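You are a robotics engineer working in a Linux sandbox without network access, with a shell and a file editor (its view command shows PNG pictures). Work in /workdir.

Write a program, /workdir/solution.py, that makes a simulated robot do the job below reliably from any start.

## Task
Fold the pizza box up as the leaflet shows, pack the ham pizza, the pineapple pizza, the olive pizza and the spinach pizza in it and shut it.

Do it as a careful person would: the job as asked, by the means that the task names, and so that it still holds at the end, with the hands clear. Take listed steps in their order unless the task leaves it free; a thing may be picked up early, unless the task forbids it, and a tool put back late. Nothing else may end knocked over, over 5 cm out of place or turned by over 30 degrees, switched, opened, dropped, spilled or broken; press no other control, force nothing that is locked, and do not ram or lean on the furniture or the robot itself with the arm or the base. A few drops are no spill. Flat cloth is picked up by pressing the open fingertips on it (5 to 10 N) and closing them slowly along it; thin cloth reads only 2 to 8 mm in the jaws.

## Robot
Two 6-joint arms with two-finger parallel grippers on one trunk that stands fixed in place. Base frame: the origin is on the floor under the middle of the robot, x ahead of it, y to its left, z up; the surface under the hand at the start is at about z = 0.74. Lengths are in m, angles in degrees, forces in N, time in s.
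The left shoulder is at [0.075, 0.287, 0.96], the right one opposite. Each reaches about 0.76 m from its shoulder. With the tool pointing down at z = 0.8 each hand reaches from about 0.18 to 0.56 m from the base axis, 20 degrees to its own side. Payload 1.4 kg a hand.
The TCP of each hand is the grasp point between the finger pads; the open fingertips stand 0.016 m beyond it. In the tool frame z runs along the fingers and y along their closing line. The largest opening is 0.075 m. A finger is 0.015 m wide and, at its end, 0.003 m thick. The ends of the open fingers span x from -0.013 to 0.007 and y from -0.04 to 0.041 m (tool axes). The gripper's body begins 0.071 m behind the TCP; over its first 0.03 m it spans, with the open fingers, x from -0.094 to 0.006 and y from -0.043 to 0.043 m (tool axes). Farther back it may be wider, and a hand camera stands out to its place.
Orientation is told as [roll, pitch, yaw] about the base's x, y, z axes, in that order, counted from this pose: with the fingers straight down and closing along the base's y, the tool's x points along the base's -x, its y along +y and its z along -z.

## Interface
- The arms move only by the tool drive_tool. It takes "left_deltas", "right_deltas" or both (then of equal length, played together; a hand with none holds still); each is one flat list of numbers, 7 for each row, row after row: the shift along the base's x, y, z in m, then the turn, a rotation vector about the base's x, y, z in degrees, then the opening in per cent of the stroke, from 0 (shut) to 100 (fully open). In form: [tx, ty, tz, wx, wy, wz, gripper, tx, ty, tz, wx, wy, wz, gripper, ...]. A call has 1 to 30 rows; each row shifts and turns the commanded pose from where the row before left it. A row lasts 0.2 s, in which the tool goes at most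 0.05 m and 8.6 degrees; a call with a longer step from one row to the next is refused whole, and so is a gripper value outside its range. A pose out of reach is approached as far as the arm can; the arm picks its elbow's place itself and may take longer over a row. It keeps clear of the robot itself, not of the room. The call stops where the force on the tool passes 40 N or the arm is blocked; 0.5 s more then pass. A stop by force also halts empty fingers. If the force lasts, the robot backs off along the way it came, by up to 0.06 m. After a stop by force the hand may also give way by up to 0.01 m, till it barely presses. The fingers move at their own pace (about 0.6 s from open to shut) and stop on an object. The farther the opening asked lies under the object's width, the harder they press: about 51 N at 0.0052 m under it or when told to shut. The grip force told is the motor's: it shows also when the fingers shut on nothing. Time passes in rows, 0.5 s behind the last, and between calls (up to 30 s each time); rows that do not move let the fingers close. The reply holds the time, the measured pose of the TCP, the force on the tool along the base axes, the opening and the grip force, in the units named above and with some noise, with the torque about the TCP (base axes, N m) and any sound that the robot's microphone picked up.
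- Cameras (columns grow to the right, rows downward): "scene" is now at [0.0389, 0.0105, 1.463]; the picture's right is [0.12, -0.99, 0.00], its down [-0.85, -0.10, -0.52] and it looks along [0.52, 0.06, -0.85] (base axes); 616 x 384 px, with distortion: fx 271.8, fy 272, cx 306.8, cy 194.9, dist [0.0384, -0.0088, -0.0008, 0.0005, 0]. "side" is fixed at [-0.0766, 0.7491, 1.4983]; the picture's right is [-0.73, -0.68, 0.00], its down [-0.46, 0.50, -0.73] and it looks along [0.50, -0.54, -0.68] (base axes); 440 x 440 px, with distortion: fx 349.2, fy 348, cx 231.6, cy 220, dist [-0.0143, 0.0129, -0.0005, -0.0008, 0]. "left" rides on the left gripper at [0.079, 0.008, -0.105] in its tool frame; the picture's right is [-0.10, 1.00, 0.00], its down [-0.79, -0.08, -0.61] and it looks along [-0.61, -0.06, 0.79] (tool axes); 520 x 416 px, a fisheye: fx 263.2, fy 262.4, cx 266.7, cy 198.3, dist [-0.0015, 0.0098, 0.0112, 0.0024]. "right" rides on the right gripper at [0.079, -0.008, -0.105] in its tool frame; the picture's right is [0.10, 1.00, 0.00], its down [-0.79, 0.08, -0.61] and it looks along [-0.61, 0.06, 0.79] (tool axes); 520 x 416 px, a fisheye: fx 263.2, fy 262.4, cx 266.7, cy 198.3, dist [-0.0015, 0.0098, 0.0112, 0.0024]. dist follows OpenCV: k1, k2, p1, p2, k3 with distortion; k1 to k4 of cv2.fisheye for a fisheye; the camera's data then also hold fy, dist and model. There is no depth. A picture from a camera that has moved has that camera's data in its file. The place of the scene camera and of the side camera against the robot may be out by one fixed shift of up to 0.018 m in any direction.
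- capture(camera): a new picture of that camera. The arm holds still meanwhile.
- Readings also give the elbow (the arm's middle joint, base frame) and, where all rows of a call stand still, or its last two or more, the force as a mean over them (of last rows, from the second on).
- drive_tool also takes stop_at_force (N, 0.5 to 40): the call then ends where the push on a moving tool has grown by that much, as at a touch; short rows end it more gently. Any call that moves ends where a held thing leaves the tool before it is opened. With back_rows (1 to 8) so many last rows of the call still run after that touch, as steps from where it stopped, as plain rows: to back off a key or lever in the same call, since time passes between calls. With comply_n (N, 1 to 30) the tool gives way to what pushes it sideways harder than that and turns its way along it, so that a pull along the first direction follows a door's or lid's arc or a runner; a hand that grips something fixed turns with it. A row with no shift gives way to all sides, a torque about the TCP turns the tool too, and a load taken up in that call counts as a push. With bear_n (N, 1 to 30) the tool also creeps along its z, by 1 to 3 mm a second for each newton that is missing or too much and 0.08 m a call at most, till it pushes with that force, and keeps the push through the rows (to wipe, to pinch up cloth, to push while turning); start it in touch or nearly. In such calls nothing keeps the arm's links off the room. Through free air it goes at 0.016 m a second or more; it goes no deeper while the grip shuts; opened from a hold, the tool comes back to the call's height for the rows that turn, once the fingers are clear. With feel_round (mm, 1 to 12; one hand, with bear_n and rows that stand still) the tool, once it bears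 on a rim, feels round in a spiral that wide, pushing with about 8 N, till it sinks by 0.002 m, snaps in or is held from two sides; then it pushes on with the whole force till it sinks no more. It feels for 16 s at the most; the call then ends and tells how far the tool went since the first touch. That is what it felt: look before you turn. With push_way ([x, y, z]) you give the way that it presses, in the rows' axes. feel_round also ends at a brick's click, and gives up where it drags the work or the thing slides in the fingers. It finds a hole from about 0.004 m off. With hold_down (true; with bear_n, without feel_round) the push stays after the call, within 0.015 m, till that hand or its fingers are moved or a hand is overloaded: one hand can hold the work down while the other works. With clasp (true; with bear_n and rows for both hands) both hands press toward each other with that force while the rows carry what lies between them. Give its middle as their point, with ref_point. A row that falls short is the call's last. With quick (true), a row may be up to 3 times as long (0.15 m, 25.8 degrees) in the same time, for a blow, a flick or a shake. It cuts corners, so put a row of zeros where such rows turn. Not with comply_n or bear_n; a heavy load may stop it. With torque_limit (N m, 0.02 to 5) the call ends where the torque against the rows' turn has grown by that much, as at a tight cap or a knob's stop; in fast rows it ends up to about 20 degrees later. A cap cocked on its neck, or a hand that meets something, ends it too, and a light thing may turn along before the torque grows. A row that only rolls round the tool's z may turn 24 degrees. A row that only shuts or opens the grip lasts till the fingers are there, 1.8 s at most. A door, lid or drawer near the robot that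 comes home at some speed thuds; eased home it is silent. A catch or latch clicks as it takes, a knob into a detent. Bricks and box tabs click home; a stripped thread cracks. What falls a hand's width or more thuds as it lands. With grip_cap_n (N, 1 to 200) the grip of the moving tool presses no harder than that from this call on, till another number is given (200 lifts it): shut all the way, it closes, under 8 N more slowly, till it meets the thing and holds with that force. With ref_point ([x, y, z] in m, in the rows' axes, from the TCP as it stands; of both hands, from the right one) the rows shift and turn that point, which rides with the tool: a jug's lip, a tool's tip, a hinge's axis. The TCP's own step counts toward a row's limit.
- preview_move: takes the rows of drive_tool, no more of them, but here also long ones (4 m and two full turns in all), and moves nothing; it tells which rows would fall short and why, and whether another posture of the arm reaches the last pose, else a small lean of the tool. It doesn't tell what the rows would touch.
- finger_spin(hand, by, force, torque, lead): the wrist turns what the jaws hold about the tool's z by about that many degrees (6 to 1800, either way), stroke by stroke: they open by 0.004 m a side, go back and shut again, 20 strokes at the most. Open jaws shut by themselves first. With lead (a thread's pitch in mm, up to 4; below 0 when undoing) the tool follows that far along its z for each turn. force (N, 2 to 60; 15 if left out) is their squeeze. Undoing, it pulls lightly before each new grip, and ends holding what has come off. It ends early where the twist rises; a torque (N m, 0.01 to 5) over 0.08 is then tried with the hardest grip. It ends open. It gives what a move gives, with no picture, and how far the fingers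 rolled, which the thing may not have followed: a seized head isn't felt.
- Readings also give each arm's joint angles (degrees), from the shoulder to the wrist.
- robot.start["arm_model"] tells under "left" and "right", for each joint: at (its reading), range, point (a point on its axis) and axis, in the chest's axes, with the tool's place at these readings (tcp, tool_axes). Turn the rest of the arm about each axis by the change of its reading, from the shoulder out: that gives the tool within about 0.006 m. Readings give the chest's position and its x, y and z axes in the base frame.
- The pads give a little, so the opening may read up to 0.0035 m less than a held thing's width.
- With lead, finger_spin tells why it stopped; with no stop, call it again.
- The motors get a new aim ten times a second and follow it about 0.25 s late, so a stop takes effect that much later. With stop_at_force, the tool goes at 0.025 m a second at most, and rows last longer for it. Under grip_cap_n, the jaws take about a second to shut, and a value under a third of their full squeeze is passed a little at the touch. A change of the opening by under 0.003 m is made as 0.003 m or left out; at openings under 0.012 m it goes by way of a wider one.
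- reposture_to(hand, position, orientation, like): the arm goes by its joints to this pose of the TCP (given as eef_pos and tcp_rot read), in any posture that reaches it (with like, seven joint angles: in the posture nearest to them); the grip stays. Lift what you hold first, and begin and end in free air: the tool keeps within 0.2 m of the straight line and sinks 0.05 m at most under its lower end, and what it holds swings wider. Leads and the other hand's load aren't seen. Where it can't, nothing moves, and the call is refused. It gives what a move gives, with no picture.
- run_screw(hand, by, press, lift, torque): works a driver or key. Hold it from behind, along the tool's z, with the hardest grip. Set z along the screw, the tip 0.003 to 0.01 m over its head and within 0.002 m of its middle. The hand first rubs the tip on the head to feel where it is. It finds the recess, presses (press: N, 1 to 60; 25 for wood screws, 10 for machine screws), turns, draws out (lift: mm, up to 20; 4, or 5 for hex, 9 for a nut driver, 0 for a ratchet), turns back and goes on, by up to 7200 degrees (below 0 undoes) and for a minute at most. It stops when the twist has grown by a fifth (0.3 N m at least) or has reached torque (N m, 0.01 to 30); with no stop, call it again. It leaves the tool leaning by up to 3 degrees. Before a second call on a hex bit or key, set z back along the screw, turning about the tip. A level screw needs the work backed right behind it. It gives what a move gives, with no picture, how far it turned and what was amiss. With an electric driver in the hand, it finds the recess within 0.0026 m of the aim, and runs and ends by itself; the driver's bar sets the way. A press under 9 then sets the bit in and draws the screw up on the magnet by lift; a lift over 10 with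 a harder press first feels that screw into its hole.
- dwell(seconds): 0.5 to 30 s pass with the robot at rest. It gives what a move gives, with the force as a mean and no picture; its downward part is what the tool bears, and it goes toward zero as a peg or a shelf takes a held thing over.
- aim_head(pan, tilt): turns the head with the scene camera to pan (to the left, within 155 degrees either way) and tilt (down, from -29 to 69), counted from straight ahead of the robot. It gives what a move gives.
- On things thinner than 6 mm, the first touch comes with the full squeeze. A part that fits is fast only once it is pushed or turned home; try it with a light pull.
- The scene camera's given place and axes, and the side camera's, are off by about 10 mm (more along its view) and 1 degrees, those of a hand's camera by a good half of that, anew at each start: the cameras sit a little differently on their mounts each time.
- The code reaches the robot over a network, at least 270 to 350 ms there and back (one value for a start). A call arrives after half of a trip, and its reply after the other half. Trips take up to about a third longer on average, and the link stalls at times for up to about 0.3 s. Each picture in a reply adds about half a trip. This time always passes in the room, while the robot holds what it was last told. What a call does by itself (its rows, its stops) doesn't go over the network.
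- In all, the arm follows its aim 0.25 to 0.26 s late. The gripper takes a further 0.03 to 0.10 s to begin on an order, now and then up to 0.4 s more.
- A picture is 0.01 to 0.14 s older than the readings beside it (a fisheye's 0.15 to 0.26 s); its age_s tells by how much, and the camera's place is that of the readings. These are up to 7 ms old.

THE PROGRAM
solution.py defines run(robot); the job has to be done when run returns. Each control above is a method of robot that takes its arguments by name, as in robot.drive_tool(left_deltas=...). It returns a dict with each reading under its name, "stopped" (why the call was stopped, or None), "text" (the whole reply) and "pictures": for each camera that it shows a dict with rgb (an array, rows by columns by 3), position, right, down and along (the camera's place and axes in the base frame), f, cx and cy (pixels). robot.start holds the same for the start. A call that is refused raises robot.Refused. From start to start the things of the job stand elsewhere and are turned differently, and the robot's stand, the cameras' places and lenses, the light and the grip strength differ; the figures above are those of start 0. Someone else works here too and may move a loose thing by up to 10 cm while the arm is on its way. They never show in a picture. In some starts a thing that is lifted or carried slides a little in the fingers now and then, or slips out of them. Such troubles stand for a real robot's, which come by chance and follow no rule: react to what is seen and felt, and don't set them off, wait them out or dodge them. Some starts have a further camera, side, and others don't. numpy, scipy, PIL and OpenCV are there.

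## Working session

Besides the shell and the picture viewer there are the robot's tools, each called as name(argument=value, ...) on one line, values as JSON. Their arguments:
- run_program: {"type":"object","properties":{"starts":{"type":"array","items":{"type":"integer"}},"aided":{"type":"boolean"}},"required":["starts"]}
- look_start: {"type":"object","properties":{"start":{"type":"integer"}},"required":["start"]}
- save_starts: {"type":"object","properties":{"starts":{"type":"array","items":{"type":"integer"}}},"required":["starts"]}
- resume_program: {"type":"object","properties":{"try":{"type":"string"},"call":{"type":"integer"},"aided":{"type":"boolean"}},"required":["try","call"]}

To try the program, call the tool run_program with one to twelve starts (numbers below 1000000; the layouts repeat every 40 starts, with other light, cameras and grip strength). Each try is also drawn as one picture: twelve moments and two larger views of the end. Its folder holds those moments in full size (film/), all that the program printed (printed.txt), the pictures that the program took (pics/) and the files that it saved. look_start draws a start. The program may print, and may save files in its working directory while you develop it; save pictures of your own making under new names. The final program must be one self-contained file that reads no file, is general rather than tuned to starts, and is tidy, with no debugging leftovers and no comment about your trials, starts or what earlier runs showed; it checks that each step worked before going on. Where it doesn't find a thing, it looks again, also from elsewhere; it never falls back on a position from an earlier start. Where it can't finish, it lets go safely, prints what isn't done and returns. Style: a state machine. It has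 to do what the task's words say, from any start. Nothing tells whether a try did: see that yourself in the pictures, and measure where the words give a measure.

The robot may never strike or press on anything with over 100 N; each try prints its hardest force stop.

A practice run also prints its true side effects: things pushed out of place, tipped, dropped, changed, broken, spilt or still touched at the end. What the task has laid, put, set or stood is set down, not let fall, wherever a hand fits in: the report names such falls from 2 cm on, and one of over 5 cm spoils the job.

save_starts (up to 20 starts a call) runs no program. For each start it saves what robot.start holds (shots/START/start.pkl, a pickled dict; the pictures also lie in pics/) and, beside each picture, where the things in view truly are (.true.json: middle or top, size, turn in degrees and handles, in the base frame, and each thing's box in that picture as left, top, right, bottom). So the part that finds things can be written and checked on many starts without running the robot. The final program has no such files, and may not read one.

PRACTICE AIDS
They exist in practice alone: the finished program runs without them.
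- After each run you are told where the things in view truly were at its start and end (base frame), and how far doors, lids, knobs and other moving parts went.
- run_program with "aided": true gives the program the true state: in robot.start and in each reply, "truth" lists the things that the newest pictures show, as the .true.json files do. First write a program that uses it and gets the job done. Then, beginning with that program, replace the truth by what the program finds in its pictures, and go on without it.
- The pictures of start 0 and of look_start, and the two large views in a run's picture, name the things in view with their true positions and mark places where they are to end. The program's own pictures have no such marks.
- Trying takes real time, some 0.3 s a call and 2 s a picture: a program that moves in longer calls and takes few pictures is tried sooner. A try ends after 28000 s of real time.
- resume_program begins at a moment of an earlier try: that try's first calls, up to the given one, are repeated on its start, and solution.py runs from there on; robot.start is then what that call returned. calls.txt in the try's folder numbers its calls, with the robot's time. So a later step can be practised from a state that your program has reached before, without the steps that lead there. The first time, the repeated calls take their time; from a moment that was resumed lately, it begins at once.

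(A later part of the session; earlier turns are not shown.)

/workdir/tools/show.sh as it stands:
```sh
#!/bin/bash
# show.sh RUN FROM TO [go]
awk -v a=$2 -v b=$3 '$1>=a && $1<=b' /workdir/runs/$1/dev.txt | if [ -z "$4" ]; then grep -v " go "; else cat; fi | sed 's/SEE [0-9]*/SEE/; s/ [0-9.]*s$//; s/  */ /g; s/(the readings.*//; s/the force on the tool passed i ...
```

```bash
cd /workdir && cat fin/a_base.py | sed -n 1,127p; cat tools/t32.py; cat tools/t40.py
```

```text
"""Fold a pizza box from its flat blank, pack four pizzas in it and shut it.

Lengths are in mm, angles in degrees, forces in N. The box frame lies on the table under the middle
of the box's floor, with u toward the lid, v to the left and z up.
"""
import re
from collections import Counter
from copy import deepcopy
from dataclasses import dataclass, field, replace
from enum import Enum
from itertools import groupby, product

import cv2
import numpy as np
from scipy.ndimage import gaussian_filter1d
from scipy.spatial.transform import Rotation

HANDS = ('left', 'right')
TABLE = 740.0
OPEN = 75.0
UP = np.array([0.0, 0.0, 1.0])
DOWN = np.diag([-1.0, 1.0, -1.0])
DEGREE = np.pi / 180


def sin(degrees):
    return np.sin(degrees * DEGREE)


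def cos(degrees):
    return np.cos(degrees * DEGREE)


def vec(*parts):
    return np.array(parts, float)


def unit(vectors):
    return vectors / (np.linalg.norm(vectors, axis=-1, keepdims=True) + 1e-12)


def rotation(degrees):
    return cv2.Rodrigues(np.asarray(degrees, float) * DEGREE)[0]


def turned(matrices, vectors):
    return (matrices @ vectors[..., None])[..., 0]


def turn_of(matrices):
    """Rotation vectors, in degrees."""
    sine = (matrices - np.swapaxes(matrices, -1, -2))[..., (2, 0, 1), (1, 2, 0)] / 2
    angle = np.arctan2(np.linalg.norm(sine, axis=-1), (np.trace(matrices, axis1=-2, axis2=-1) - 1) / 2)
    return unit(sine) * angle[..., None] / DEGREE


def yaw(degrees):
    return rotation((0, 0, degrees))


def pitch(degrees):
    return rotation((0, degrees, 0))


def lean(toward, degrees):
    """The turn that tips the upright toward a level direction."""
    return rotation(vec(-toward[1], toward[0], 0) * degrees)


def table_frame(x, y, heading):
    return vec(x, y, TABLE), yaw(heading)


# ---------------------------------------------------------------- the arms

JOINTS = [0, 1, 3, 4, 5, 6]
STIFFNESS = vec(80, 80, 80, 10, 10, 10) * 1000 * DEGREE ** 2
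FRICTION = vec(0.15, 1.15, 0.87, 0.65, 0.7, 0.6)
SAG = vec(0, -0.05, -0.25, 0.05, 0, 0)


class Chain:
    """Kinematics of one arm, for one posture or for many at once."""

    def __init__(self, model, chest):
        self.rest = np.array(model['at'])[JOINTS]
        self.limits = np.array(model['range'], float)[JOINTS].T
        self.points = 1000 * (np.array(model['point'])[JOINTS] + chest)
        self.axes = unit(np.array(model['axis'])[JOINTS])
        self.spins = np.cross(np.eye(3), self.axes[:, None])
        self.tcp = 1000 * (np.array(model['tcp']) + chest)
        self.tool = Rotation.from_matrix(np.array(model['tool_axes']).T).as_matrix()

    def forward(self, joints, point=np.zeros(3)):
        """Place of a point of the tool, the tool's axes, and how both move with each joint."""
        angles = (joints - self.rest)[..., None, None]
        steps = np.eye(3) + sin(angles) * self.spins + (1 - cos(angles)) * (self.spins @ self.spins)
        turn, shift = np.eye(3), np.zeros(3)
        points, axes = np.empty((2, *joints.shape, 3))
        for i in range(6):
            points[..., i, :], axes[..., i, :] = turn @ self.points[i] + shift, turn @ self.axes[i]
            turn = turn @ steps[..., i, :, :]
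            shift = points[..., i, :] - turn @ self.points[i]
        tool = turn @ self.tool
        place = turn @ self.tcp + shift + turned(tool, point)
        rates = np.concatenate([np.cross(axes, place[..., None, :] - points) * DEGREE, axes], -1)
        return place, tool, np.swapaxes(rates, -1, -2)

    def inverse(self, place, tool, joints=None, point=np.zeros(3), limits=None):
        """Joint angles for a pose, found from a guess, and by how much they miss it."""
        if joints is None:
            way, sense = place - self.points[0], self.axes[0, 2]
            swing = sense * np.arctan2(way[..., 1], way[..., 0]) / DEGREE
            roll = (swing + sense * np.arctan2(tool[..., 0, 1], tool[..., 1, 1]) / DEGREE + 180) % 360 - 180
            joints = np.stack(np.broadcast_arrays(swing, 30.0, 90.0, 60.0, 90.0, roll), -1)
        weight = vec(1, 1, 1, 1.75, 1.75, 1.75)
        for _ in range(16):
            at, axes, rates = self.forward(joints, point)
            error = np.concatenate([place - at, turn_of(tool @ np.swapaxes(axes, -1, -2))], -1) * weight
            if np.abs(error).max() < 0.05:
                break
            rates = np.swapaxes(rates * weight[:, None], -1, -2)
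            step = np.linalg.solve(rates @ np.swapaxes(rates, -1, -2) + 0.01 * np.eye(6), rates @ error[..., None])[..., 0]
            joints = joints + step / np.maximum(np.abs(step).max(-1, keepdims=True) / 20, 1)
            if limits is not None:
                joints = np.clip(joints, *limits)
        return joints, np.linalg.norm(error, axis=-1)
from lk import *
ims=[]
for a in sys.argv[1:]:
    r,n=a.split(':'); l=[l for l in looks(r) if l['n']==int(n)][0]; tr=l['truth']; row=[]
    for p in map(pic_of,l['pics']):
        b=belief_of(l); b.reset(FOLDS,tr[3:],.01); row.append(draw(b,p,b.state,1.2))
    ims+=row
while len(ims)%2: ims.append(ims[0]*0)
cv2.imwrite('tmp/m.png',np.vstack([np.hstack(ims[k:k+2]) for k in range(0,len(ims),2)]))
from vis import *
run=sys.argv[1]; J=pickle.load(open(f'runs/{run}/joints.pkl','rb')); st=pickle.load(open(f'runs/{run}/looks.pkl','rb'))[0]
ch=Chain(st['arm_model']['left'],np.array(st['chest position']))
np.set_printoptions(precision=1,suppress=True,linewidth=200)
for j in J:
    if j['n'] in map(int,sys.argv[2:]):
        p,t,R=ch.forward(j['read']); w=np.linalg.solve(R.T,STIFFNESS*(j['sent']-j['read']))
        print(j['n'],j['rows'],'push',j['push'],'F',w[:3],'M',w[3:]/DEGREE/1000,'sent-wanted',j['sent']-j['wanted'],'read-wanted',j['read']-j['wanted'],'trim',j['trim'],'lead',j['lead'])
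```

```bash
cd /workdir && tools/show.sh 074_start31 910 932 go; echo; tools/show.sh 074_start23 935 977 go
```

```text
910 SEE right sh 0.88 err [ 6.6 -2.1 -1.7] lfe+12 rfe-5 fw+9 wt+11 iw-6
910 == PACK 2123s [316 108 13] 
911 go R[-203 -535 240] e[-1 1 0] F[-4 3 -2] w75/0 | 
912 CHECKPOINT SHUT
912 ARRANGE Lid 1 room 20
914 go L[266 -11 191] e[-1 1 2] F[12 -4 4] w75/0 | 
916 SEE left back wall sh 0.89 0.97 a=36 err [ 8.2 -4.5 -1.4] lfe+10 rfe-5 fw+8 wt+12 rw-5
917 go L[282 -10 155] e[-8 3 -1] F[10 -3 2] w75/0 | 
918 do L[285 -11 113] e[-6 2 2] F[5 -1 1] w75/0 | 
919 do L[20 -4 143] e[-1 3 0] F[-5 2 -2] w75/0 | lid=39
921 SEE left lid FAIL err [ 8.2 -4.5 -1.4] lfe+10 rfe-5 fw+8 wt+12 bw+53 lid-39 rw-5
924 do L[-2 -6 53] e[9 -3 0] F[-1 -2 -10] w75/0 | 304 103 15 lid=92 lw=88 rw=88 flap=87
925 do L[0 -12 148] e[10 -8 6] F[0 0 3] w75/0 | 
926 go L[-94 -15 188] e[2 3 -2] F[1 -7 2] w75/0 | 
929 go L[-91 73 140] e[-1 1 0] F[0 5 -2] w75/0 | lbe=90
931 SEE left lid sh 0.83 0.81 a=88 err [ 7.7 -6.8 -0.5] lfe+11 rfe-5 wt+15 iw-4 bw+53 lid-4 lw-4 rw-9 flap-14
932 go L[32 362 238] e[0 1 -2] F[5 4 3] w75/0 | bw=87
932 == SHUT 2200s [303 103 15] lbe=90 bw=87 lid=92 lw=88 rw=88 flap=87

935 SEE right sh 0.89 err [ 1.8 -3.4 -1.9] rfe-6 wt+9
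935 == PACK 2089s [355 150 11] 
936 go R[-227 -577 242] e[2 0 2] F[-5 2 -3] w75/0 | 
937 CHECKPOINT SHUT
937 CARRY [320. 140. 10.] [35. 94. 28.]
938 go L[37 58 108] e[-1 -1 -5] F[-1 0 -3] w75/0 | 
940 SEE left sh 0.90 err [ 3.3 -4.1 -1.4] rfe-6 wt+9
941 go L[37 85 77] e[-3 -4 -6] F[0 1 -3] w40/0 | 
942 do L[36 84 23] e[-3 -4 -5] F[0 2 -3] w40/0 | 
943 do L[36 87 28] e[-1 1 0] F[-1 0 4] w2/27 | 355 153 10 
944 do L[37 87 28] e[-2 3 0] F[-5 1 3] w2/27 | 316 149 11 
945 do L[49 81 98] e[11 -3 5] F[1 -1 3] w26/0 | bw=35
946 go L[36 50 109] e[-1 -4 -4] F[4 -5 0] w75/0 | 
948 SEE left sh 0.95 err [ 3.5 -4.7 -1.2] rfe-6 wt+9
948 ARRANGE Lid 1 room 15
949 go L[270 -17 177] e[-1 -6 -1] F[9 -1 2] w75/0 | 
951 SEE left back wall sh 0.89 0.92 a=33 err [ 4.8 -5.2 -1.2] rfe-6 lbe+4 wt+10
952 go L[286 -18 149] e[-7 -5 2] F[8 -1 -1] w75/0 | 
953 do L[301 -18 98] e[-6 -5 -4] F[9 -2 2] w75/0 | 304 147 11 bw=32 lid=-2
954 do L[37 -7 140] e[-1 0 -4] F[-6 1 -2] w75/0 | 297 146 11 bw=91 lid=32
956 SEE left lid FAIL err [24.8 -2.2 -1.2] rfe-6 lbe+4 wt+10 lid-32 flap-3
959 do L[24 -19 113] e[74 -43 61] F[6 -4 -26] w75/1 | 344 123 10 wt=87 lid=44 lw=76 rw=83 flap=91
960 do L[46 -21 145] e[14 -11 2] F[0 0 2] w75/0 | 258 143 10 iw=92 bw=86 lid=33 flap=87
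961 go L[27 -13 183] e[33 -11 -7] F[-9 -3 4] w75/2 | 215 110 44 bw=75 lw=73 flap=136
964 go L[53 -11 150] e[4 -41 10] F[0 7 -7] w75/1 | 191 136 53 bw=64 lid=48 lw=117
966 SEE left lid FAIL err [130.8 7.8 -43.2] rfe-6 lbe+4 wt+11 bw+24 lid-47 lw-38 flap-52
966 SEE left lid FAIL err [130.8 7.8 -43.2] rfe-6 lbe+4 wt+11 bw-22 lid-47 lw-38 flap-52
966 SETBACK
967 do L[58 10 238] e[0 -7 -1] F[-2 -1 3] w75/0 | 201 118 54 bw=43 lid=24 lw=81 flap=87
968 go L[295 166 235] e[-4 -4 -5] F[6 0 5] w75/0 | 
971 SEE scene FAIL err [ 31.5 -293. -60. ] rfe-6 lbe+4 wt+11 lid-23 flap-4
972 go L[-345 -163 201] e[-52 -55 11] F[2 4 -2] w75/0 | 
975 go L[-219 -65 135] e[-3 -2 -5] F[6 6 0] w75/0 | 
977 SEE left lid FAIL err [ 31.5 -293. -60. ] rfe-6 lbe+4 wt+11 bw+45 lid-23 flap-4
977 SEE left lid FAIL err [ 31.5 -293. -60. ] rfe-6 lbe+4 wt+11 lid-23 flap-4
977 SETBACK
--
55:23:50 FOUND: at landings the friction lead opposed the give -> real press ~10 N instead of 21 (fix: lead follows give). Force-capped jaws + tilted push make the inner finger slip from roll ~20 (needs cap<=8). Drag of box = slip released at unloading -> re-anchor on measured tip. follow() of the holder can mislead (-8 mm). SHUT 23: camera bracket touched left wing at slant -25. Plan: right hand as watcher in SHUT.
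```

```bash
cd /workdir && cat fin/b_box.py; sed -n 1,288p fin/c_vision.py
```

```text
# ---------------------------------------------------------------- the box

CARD = 3.0


def both_sides(name, parent, outline):
    mirrored = [(u, -v) for u, v in outline]
    return {'left ' + name: (parent.format('left'), outline), 'right ' + name: (parent.format('right'), mirrored)}


# Each panel of the blank: the panel that it hangs on, and its outline, beginning with its hinge.
PANELS = {
    'floor': (None, [(-89, -94), (-89, 94), (89, 94), (89, -94)]),
    **both_sides('side', 'floor', [(-86, 94), (86, 94), (86, 142), (-86, 142)]),
    **both_sides('front ear', '{} side', [(-86, 140), (-86, 97), (-146, 97), (-146, 131), (-126, 140)]),
    **both_sides('back ear', '{} side', [(86, 140), (86, 97), (141, 97), (141, 131), (121, 140)]),
    'front wall': ('floor', [(-89, -95), (-89, 95), (-137, 95), (-137, -95)]),
    'wall top': ('front wall', [(-137, -91.5), (-137, 91.5), (-144.5, 91.5), (-144.5, -91.5)]),
    'inner wall': ('wall top', [(-144.5, -91), (-144.5, 91), (-191, 88), (-191, -88)]),
    'back wall': ('floor', [(89, -94.5), (89, 94.5), (137, 94.5), (137, -94.5)]),
    'lid': ('back wall', [(137, -90.5), (137, 90.5), (305, 90.5), (305, -90.5)]),
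    **both_sides('wing', 'lid', [(297, 90.5), (143, 90.5), (152, 107), (168, 120), (186, 130), (283, 130)]),
    'flap': ('lid', [(305, -86.5), (305, 86.5), (345.5, 74), (345.5, -74)]),
}
NAMES = list(PANELS)
SLOTS = [((-82.7, 35), (-82.7, 68)), ((-82.7, -35), (-82.7, -68))]
CUT, INSIDE, OUTSIDE, SLOT = range(4)


class Blank:
    """The panels as a hinged body, with the edges, creases and slots that pictures show of it."""

    def __init__(self):
        self.outlines = [np.array([(u, v, 0) for u, v in outline], float) for _, outline in PANELS.values()]
        self.parents = [NAMES.index(parent) if parent else 0 for parent, _ in PANELS.values()]
        self.outward = []
        for corners in self.outlines:
            normals = unit(np.cross(np.roll(corners, -1, 0) - corners, UP))
            self.outward.append(normals * np.sign(normals[0] @ (corners[0] - corners.mean(0))))
        self.carries = np.eye(len(NAMES), dtype=bool)
        for k in range(1, len(NAMES)):
            self.carries[k] |= self.carries[self.parents[k]]
        marks = [(0, SLOT, vec(*a, 0), vec(*b, 0), vec(1, 0, 0)) for a, b in SLOTS]
        for k, corners in enumerate(self.outlines[1:], 1):
            creases = (OUTSIDE,) if NAMES[k] == 'wall top' else (INSIDE, OUTSIDE)
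            for i, (a, b) in enumerate(zip(corners, np.roll(corners, -1, 0))):
                pieces = round(np.linalg.norm(b - a) / 28)
                kinds = creases if i == 0 else () if self.bears_hinge(k, (a + b) / 2) else (CUT,)
                cuts = np.linspace(a, b, pieces + 1)
                marks += [(k, kind, *ends, self.outward[k][i]) for kind in kinds for ends in zip(cuts, cuts[1:])]
        self.panel, self.kind, starts, ends, self.across = map(np.array, zip(*marks))
        self.points = np.linspace(0.92 * starts + 0.08 * ends, 0.08 * starts + 0.92 * ends, 8, axis=1)

    def bears_hinge(self, k, point):
        return any(abs((point - self.outlines[j][0]) @ self.outward[j][0]) < 0.5
                   for j in range(1, len(NAMES)) if self.parents[j] == k)

    def pose(self, origin, axes, folds):
        """Turn and shift that take each panel from the blank to its place, and the hinges' points and axes."""
        turns, shifts, pivots, hinges = [axes], [origin + UP * CARD / 2], [], []
        for k in range(1, len(NAMES)):
            turn, shift = turns[self.parents[k]], shifts[self.parents[k]]
            hinge = np.cross(UP, self.outward[k][0])
            pivots.append(turn @ self.outlines[k][0] + shift)
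            hinges.append(turn @ hinge)
            turns.append(turn @ rotation(hinge * folds[k - 1]))
            shifts.append(pivots[-1] - turns[-1] @ self.outlines[k][0])
        return np.array(turns), np.array(shifts), np.array(pivots), np.array(hinges)

    def crossings(self, turns, shifts, eye, points):
        """For each panel, the share of the way from the eye to each point at which it is met, or infinity."""
        shares = []
        for turn, shift, corners, normals in zip(turns, shifts, self.outlines, self.outward):
            start, way = (eye - shift) @ turn, (points - eye) @ turn
            share = -start[2] / (way[..., 2] + 1e-9)
            inside = ((start + share[..., None] * way) @ normals.T < (corners * normals).sum(1) + 0.5).all(-1)
            shares.append(np.where(inside & (share > 0), share, np.inf))
        return np.array(shares)

    def marks(self, turns, shifts, eye):
        """Points along each mark, the way across it, whether the eye sees them, and how the mark looks."""
        turn, above = turns[self.panel], turns[np.array(self.parents)[self.panel], :, 2]
        points = np.einsum('mij,mkj->mki', turn, self.points) + shifts[self.panel, None]
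        face, across, to_eye = turn[:, :, 2], np.einsum('mij,mj->mi', turn, self.across), eye - points.mean(1)
        bend = (face * above).sum(1)
        corner = (face + above) / np.maximum(1 + bend, 0.6)[:, None]
        near_face = face * (np.sign((face * to_eye).sum(1)) * ((across * to_eye).sum(1) < 0))[:, None]
        kind = self.kind[:, None]
        points += CARD / 2 * np.select([kind == CUT, kind == INSIDE, kind == OUTSIDE], [near_face, corner, -corner], 0.5 * face)[:, None]
        shares = self.crossings(turns, shifts, eye, points)
        own = np.nonzero(self.kind == CUT)[0]
        shares[self.panel[own], own] = np.inf
        seen = shares.min(0) > 0.998
        seen[(self.kind == OUTSIDE) & (bend > 0.8) & (face[:, 2] > 0.5)] = False
        alone = np.isinf(self.crossings(turns, shifts, eye, points.mean(1) + 6 * across).min(0))
        on_wood = (self.kind == CUT) & alone & (np.abs(face[:, 2]) > 0.7)
        faint = (self.kind == INSIDE) & (bend > 0.9)
        return points, across, seen, on_wood, faint


BLANK = Blank()


# ---------------------------------------------------------------- pictures

PLATFORM = (165.0, 880.0)
FINGERTIPS = np.array([(6, -39.5, 16), (6, 39.5, 16)], float)
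FINGER_SHADE = np.array([(-0.06, -0.03), (0.04, -0.05), (0.6, 0.6), (0.79, 0.75), (0.79, 2), (-0.6, 2), (-0.6, 0.92), (-0.06, 0.92)])


class Picture:
    """One picture with its lens, its light and its hue, which tells card from wood."""

    def __init__(self, name, data, arm=None):
        self.name, self.rgb = name, np.asarray(data['rgb'])
        self.fisheye, self.lens = data['model'] == 'fisheye', np.array(data['dist'], float)
        self.matrix = np.array([(data['f'], 0, data['cx']), (0, data['fy'], data['cy']), (0, 0, 1)], float)
        self.eye = 1000 * np.array(data['position'])
        self.axes = Rotation.from_matrix(np.array([data['right'], data['down'], data['along']]).T).as_matrix()
        self.arm, self.joints = arm, arm and arm.read_joints
        tcp, tool = arm.chain.forward(self.joints)[:2] if arm else (np.zeros(3), np.eye(3))
        self.mount = (self.eye - tcp) @ tool, tool.T @ self.axes
        self.colour = np.log(cv2.GaussianBlur(self.rgb.astype(np.float32), (0, 0), 0.7) + 4)
        self.light, self.hue = self.colour.mean(2), self.colour @ np.float32([1, -1.35, 0.35])
        self.warmth = self.colour[..., 0] - self.colour[..., 2]
        self.clear = np.ones(self.light.shape, np.float32)

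    def project(self, points):
        x, y, z = np.moveaxis((points - self.eye) @ self.axes, -1, 0)
        k = self.lens
        if self.fisheye:
            off = np.hypot(x, y) + 1e-9
            angle = np.minimum(np.arctan2(off, z), 1.6)
            scale = angle * np.polyval([*k[3::-1], 1], angle ** 2) / off
            flat = np.stack([x * scale, y * scale], -1)
        else:
            a, b = x / np.maximum(z, 1), y / np.maximum(z, 1)
            square = np.minimum(a * a + b * b, 3)
            scale = np.polyval([k[4], k[1], k[0], 1], square) + 2 * k[2] * b + 2 * k[3] * a
            flat = np.stack([a * scale + k[3] * square, b * scale + k[2] * square], -1)
        return flat * self.matrix.diagonal()[:2] + self.matrix[:2, 2]

    def rates(self, points):
        """How far points move in the picture for each mm along x, y and z."""
        return np.swapaxes(self.project(points[:, None] + np.eye(3)) - self.project(points)[:, None], 1, 2)

    @staticmethod
    def sample(layer, pixels):
        flat = pixels.reshape(len(pixels), -1, 2).astype(np.float32)
        return cv2.remap(layer, flat, None, cv2.INTER_LINEAR).reshape(pixels.shape[:-1] + layer.shape[2:])

    def shade_fingers(self, tips):
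        along = tips[1] - tips[0]
        down = vec(-along[1], along[0])
        self.clear[:] = 1
        for tip, outward in zip(tips, (-along, along)):
            cv2.fillPoly(self.clear, [np.int32(tip + FINGER_SHADE @ [outward, down])], 0)

    def lines(self, pixels, normals, weights, scale, on_wood, faint, reach):
        """Offsets and strengths of the four best lines that run beside each mark."""
        steps = np.arange(-reach - 5, reach + 5.1, 0.5)
        grid = pixels[:, :, None] + steps[:, None] * normals[:, None, None]
        weights = weights[:, :, None] / weights.sum(1)[:, None, None]
        light, hue, clear = ((self.sample(layer, grid) * weights).sum(1) for layer in (self.light, self.hue, self.clear))

        def slope(profile, width, order):
            return gaussian_filter1d(profile, 2 * width, order=order) * (2 * width) ** order

        sharp = np.maximum(np.abs(slope(light, 1, 1)) / 0.07, slope(light, 1.2, 2) / 0.04)
        soft = np.where(scale[:, None] > 0.8, slope(light, 2.2, 2), slope(light, 1.3, 2)) / 0.011
        wood = np.maximum(slope(hue, 1.5, 1), 0) / 0.01 + 0.6 * np.minimum(sharp, 1)
        response = np.select([faint[:, None], on_wood[:, None]], [soft, wood], sharp)
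        usable = cv2.erode(np.uint8(clear > 0.99), np.ones((1, 11), np.uint8))[:, 10:-10] > 0
        before, here, after = response[:, 9:-11], response[:, 10:-10], response[:, 11:-9]
        peaks = np.where(usable & (here > before) & (here >= after), np.maximum(here, 0), 0)
        places = steps[10:-10] + 0.25 * (before - after) / np.minimum(before - 2 * here + after, -1e-6)
        strength = peaks ** 3 / (1 + peaks ** 3) / (1 + faint[:, None] * (peaks / 5.5) ** 6)
        best = np.argsort(-strength)[:, :4]
        return np.take_along_axis(places, best, 1), np.take_along_axis(strength, best, 1), strength.sum(1) / (2 * reach)


def fingertip(pictures, guess):
    """The top of the finger near a pixel, or None: it is what stays dark while the scene behind it changes."""
    corner = np.int32(guess) - 32
    patch = np.mean(np.sort([picture.rgb[corner[1]:corner[1] + 64, corner[0]:corner[0] + 64, 0] for picture in pictures], 0)[-3:], 0)
    patch = cv2.resize(cv2.GaussianBlur(patch, (0, 0), 0.7), None, fx=4, fy=4, interpolation=cv2.INTER_CUBIC)
    dark, bright = np.percentile(patch, [2, 40])
    disc = cv2.getStructuringElement(cv2.MORPH_ELLIPSE, (13, 13))
    labels = cv2.connectedComponents(cv2.morphologyEx(np.uint8(patch < (dark + bright) / 2), cv2.MORPH_OPEN, disc))[1]
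    rows, columns = np.nonzero(labels == np.bincount(labels[-1], minlength=2)[1:].argmax() + 1)
    if dark > 0.7 * bright or len(rows) == 0 or np.ptp(columns[rows < rows[0] + 12]) > 40:
        return None
    return corner + vec(columns[rows < rows[0] + 12].mean() + 0.5, rows[0]) / 4 - 0.5


def match(rows, offsets, strengths, noise, weights, mean, spread):
    """Beam search for the choice of lines that agrees best with one state; gives its score, mean and spread."""
    scores, means, spreads = np.zeros(1), mean[None], spread[None]
    for i in np.argsort(-strengths[:, 0] * weights):
        gain = spreads @ rows[i]
        variance = gain @ rows[i] + noise[i] ** 2
        misses = offsets[i] - (means @ rows[i])[:, None]
        odds = strengths[i] * np.exp(-0.5 * misses ** 2 / variance[:, None]) / np.sqrt(2 * np.pi * variance[:, None])
        gains = np.log(np.c_[odds + 1e-9, np.full(len(odds), 0.4)])
        settled = variance < 3 * noise[i] ** 2
        gains[settled[:, None] & (gains < gains.max(1, keepdims=True))] = -np.inf
        totals = (scores[:, None] + weights[i] * gains).ravel()
        keep = np.argsort(-totals)[:60]
        keep = keep[totals[keep] > totals[keep[0]] - 12]
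        old, line = np.divmod(keep, gains.shape[1])
        share = (line < odds.shape[1]) / variance[old]
        scores = totals[keep]
        means = means[old] + gain[old] * (share * misses[old, np.minimum(line, odds.shape[1] - 1)])[:, None]
        spreads = spreads[old] - share[:, None, None] * gain[old, :, None] * gain[old, None, :]
    return scores[0], means[0], spreads[0]


# ---------------------------------------------------------------- what is known

BOX, FOLDS, SHAKE = np.arange(3), np.arange(3, 17), np.arange(17, 23)
MOUNT = {'scene': np.arange(23, 29), 'left': np.arange(29, 35), 'right': np.arange(35, 41)}
OFFSET = {'left': np.arange(41, 47), 'right': np.arange(47, 53)}
ANY_ANGLE = range(-18, 105, 8)
DOUBT = vec(30, 30, 5, *[1] * 14, 1.5, 1.5, 1.5, 0.4, 0.4, 0.4, 15, 15, 18, 1.2, 1.2, 1.2,
            *[5, 5, 7, 0.7, 0.7, 0.7] * 2, *[1, 1.5, 2, 2.5, 2, 2] * 2)


def fold_of(panel):
    return FOLDS[NAMES.index(panel) - 1]


@dataclass
class Fit:
    score: float
    state: np.ndarray
    spread: np.ndarray
    found: np.ndarray
    sought: np.ndarray

    def tally(self, panel):
        """The marks found and sought on a panel and on those that hang on it."""
        carried = BLANK.carries[:, NAMES.index(panel)]
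        return self.found[carried].sum(), self.sought[carried].sum()

    def share(self, panel='floor'):
        found, sought = self.tally(panel)
        return found / max(sought, 2.0)

    def merit(self, panel):
        found, sought = self.tally(panel)
        return self.score - 3 * (sought - found) + 30 * self.share(panel)


class Belief:
    """Kalman filter over the box's place and folds, the cameras' mounts and the offsets of the joints."""

    def __init__(self):
        self.state, self.spread = np.zeros(len(DOUBT)), np.diag(DOUBT ** 2)

    def __getitem__(self, panel):
        return self.state[fold_of(panel)]

    def frame(self, state=None):
        return table_frame(*(self.state if state is None else state)[BOX])

    def reset(self, entries, values, doubt):
        self.state[entries] = values
        self.spread[entries], self.spread[:, entries] = 0, 0
        self.spread[entries, entries] = np.square(doubt)

    def expect(self, panel, angle, doubt):
        self.reset([fold_of(panel)], angle, doubt)

    def loosen(self, entries, doubt):
        self.spread[entries, entries] += np.square(doubt)

    def place(self, picture, state=None):
        """Put the camera where the state has it; gives, for each entry, the turn and shift of the view."""
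        state = self.state if state is None else state
        turns, shifts = np.zeros((len(state), 3)), np.zeros((len(state), 3))
        mount, tcp, tool = MOUNT[picture.name], np.zeros(3), np.eye(3)
        if picture.arm:
            offset = OFFSET[picture.name]
            tcp, tool, rates = picture.arm.chain.forward(picture.joints + state[offset])
            tcp, tool = tcp + state[SHAKE[:3]], rotation(state[SHAKE[3:]]) @ tool
            turns[offset], turns[SHAKE[3:]] = rates[3:].T * DEGREE, np.eye(3) * DEGREE
            shifts[offset], shifts[SHAKE[:3]] = rates[:3].T, np.eye(3)
            shifts -= np.cross(turns, tcp)
        picture.eye = tcp + tool @ (picture.mount[0] + state[mount[:3]])
        picture.axes = tool @ rotation(state[mount[3:]]) @ picture.mount[1]
        turns[mount[3:]] = tool.T * DEGREE
        shifts[mount] = np.r_[tool.T, -np.cross(turns[mount[3:]], picture.eye)]
        picture.tips = tcp + FINGERTIPS @ tool.T
        return -turns, -shifts

    def correct(self, rows, misses, noise):
        gain = np.linalg.solve(rows @ self.spread @ rows.T + noise ** 2 * np.eye(len(rows)), rows @ self.spread).T
        self.state = self.state + gain @ misses
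        self.spread = self.spread - gain @ rows @ self.spread

    def sight_fingertips(self, pictures):
        """Learn how a hand's camera sits from where its pictures show the open fingertips."""
        picture, mount = pictures[0], MOUNT[pictures[0].name]
        self.place(picture)
        guesses = picture.project(picture.tips)
        seen = [fingertip(pictures, guess) for guess in guesses]
        if any(tip is None for tip in seen) or np.linalg.norm(np.diff(seen - guesses, axis=0)) > 30:
            return False
        turns, shifts = self.place(picture)
        rows = np.zeros((2, 2, len(self.state)))
        for row, tip, rates in zip(rows, picture.tips, picture.rates(picture.tips)):
            row[:, mount] = rates @ (shifts[mount] + np.cross(turns[mount], tip)).T
        self.correct(rows.reshape(4, -1), np.ravel(seen - guesses), 0.7)
        return True

    def measure(self, picture, state, reach):
        """The marks that a state puts in view: how they move with the state, and the lines beside them."""
        turns, shifts = self.place(picture, state)
        origin, axes = self.frame(state)
        panel_turns, panel_shifts, pivots, hinges = BLANK.pose(origin, axes, state[FOLDS])
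        turns[BOX[2]], turns[FOLDS] = UP * DEGREE, hinges * DEGREE
        shifts[BOX], shifts[FOLDS] = [(1, 0, 0), (0, 1, 0), np.cross(origin, UP) * DEGREE], np.cross(pivots, hinges) * DEGREE
        points, across, seen, on_wood, faint = BLANK.marks(panel_turns, panel_shifts, picture.eye)
        if picture.arm:
            picture.shade_fingers(picture.project(picture.tips))
        pixels = picture.project(points)
        rise = (PLATFORM[1] - points[..., 2]) / (picture.eye[2] - points[..., 2])
        seen &= (picture.sample(picture.clear, pixels) > 0.99) & (points[..., 0] + np.clip(rise, 0, 1) * (picture.eye[0] - points[..., 0]) > PLATFORM[0])
        along = pixels[:, -1] - pixels[:, 0]
        length = np.linalg.norm(along, axis=1) * seen.mean(1)
        use = (seen.sum(1) >= 4) & (length > 4)
        if use.sum() < 6:
            return None
        points, pixels, seen, length, along, panel = points[use], pixels[use], seen[use], length[use], unit(along[use]), BLANK.panel[use]
        middles = (points * seen[..., None]).sum(1) / seen.sum(1)[:, None]
        normals = along[:, ::-1] * (1, -1)
        pulls = np.einsum('mi,mij->mj', normals, picture.rates(middles))
        outward = np.where((pulls * across[use]).sum(1) < 0, -1, 1)[:, None]
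        normals, pulls = normals * outward, pulls * outward
        rows = pulls @ shifts.T + np.cross(middles, pulls) @ turns.T
        rows[:, FOLDS] *= BLANK.carries[panel, 1:]
        scale = np.linalg.norm(pulls, axis=1)
        offsets, strengths, clutter = picture.lines(pixels, normals, seen, scale, on_wood[use], faint[use], reach)
        apart = picture.project(middles) - picture.project(middles)[:, None]
        twins = (np.abs((apart * normals[:, None]).sum(2)) < 3) & (np.abs((apart * along[:, None]).sum(2)) < 0.6 * length[:, None]) & (np.abs(along @ along.T) > 0.9)
        weights = np.minimum(length / 14, 1) / np.maximum(twins.sum(1), 1)
        return panel, rows, offsets, strengths, np.hypot(0.5, 0.8 * scale), weights, clutter

    def fit(self, picture):
        """Take up the state that explains a picture best; gives the score and the marks found and sought."""
        state, reach = self.state, 8
        marks = self.measure(picture, state, reach)
        if marks:
            reach = int(np.clip(2.2 * np.sqrt(np.percentile(((marks[1] @ self.spread) * marks[1]).sum(1), 90)), 8, 36))
        for reach in ([reach] if reach < 12 else [reach, 8]) + [8]:
            marks = self.measure(picture, state, reach)
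            if not marks:
                return 0.0, np.zeros(len(NAMES)), np.zeros(len(NAMES))
            panel, rows, offsets, strengths, noise, weights, clutter = marks
            odds = strengths / (0.3 * clutter[:, None] + 0.04)
            score, change, spread = match(rows, offsets, odds, noise, weights, self.state - state, self.spread)
            state = state + change
        self.state, self.spread = state, (spread + spread.T) / 2
        self.reset(SHAKE, 0, DOUBT[SHAKE])
        hits = (strengths * (np.abs(offsets - (rows @ change)[:, None]) < 2 * noise[:, None])).max(1)
        return score, *(np.bincount(panel, each, len(NAMES)) for each in (weights * np.minimum(hits / 0.3, 1), weights))

    def explain(self, pictures, guesses):
        """What would follow from pictures if some panels stood near certain angles."""
        trial = deepcopy(self)
        for panel, angle in guesses.items():
            trial.loosen(FOLDS[BLANK.carries[1:, NAMES.index(panel)]], 5)
            trial.expect(panel, angle, 5)
        score, found, sought = map(sum, zip(*map(trial.fit, pictures)))
        return Fit(score, trial.state, trial.spread, found, sought)

    def interpret(self, pictures, panel, angles):
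        """The best fit among some angles for a panel; another panel that is not seen in its place is sought too."""
        def best(panel, angles, known):
            return max((self.explain(pictures, {**known, panel: angle}) for angle in angles), key=lambda fit: fit.merit(panel))

        fit = best(panel, angles, {}) if panel else self.explain(pictures, {})
        excess = {name: np.dot(fit.tally(name), (-2, 1)) for name in NAMES[1:]}
        stray = max(excess, key=excess.get)
        if stray != panel and excess[stray] > 2.5 and fit.share() > 0.5:
            other = best(stray, ANY_ANGLE, {panel: fit.state[fold_of(panel)]} if panel else {})
            if other.share(stray) > 0.8 and other.share() > fit.share():
                return other
        return fit
```

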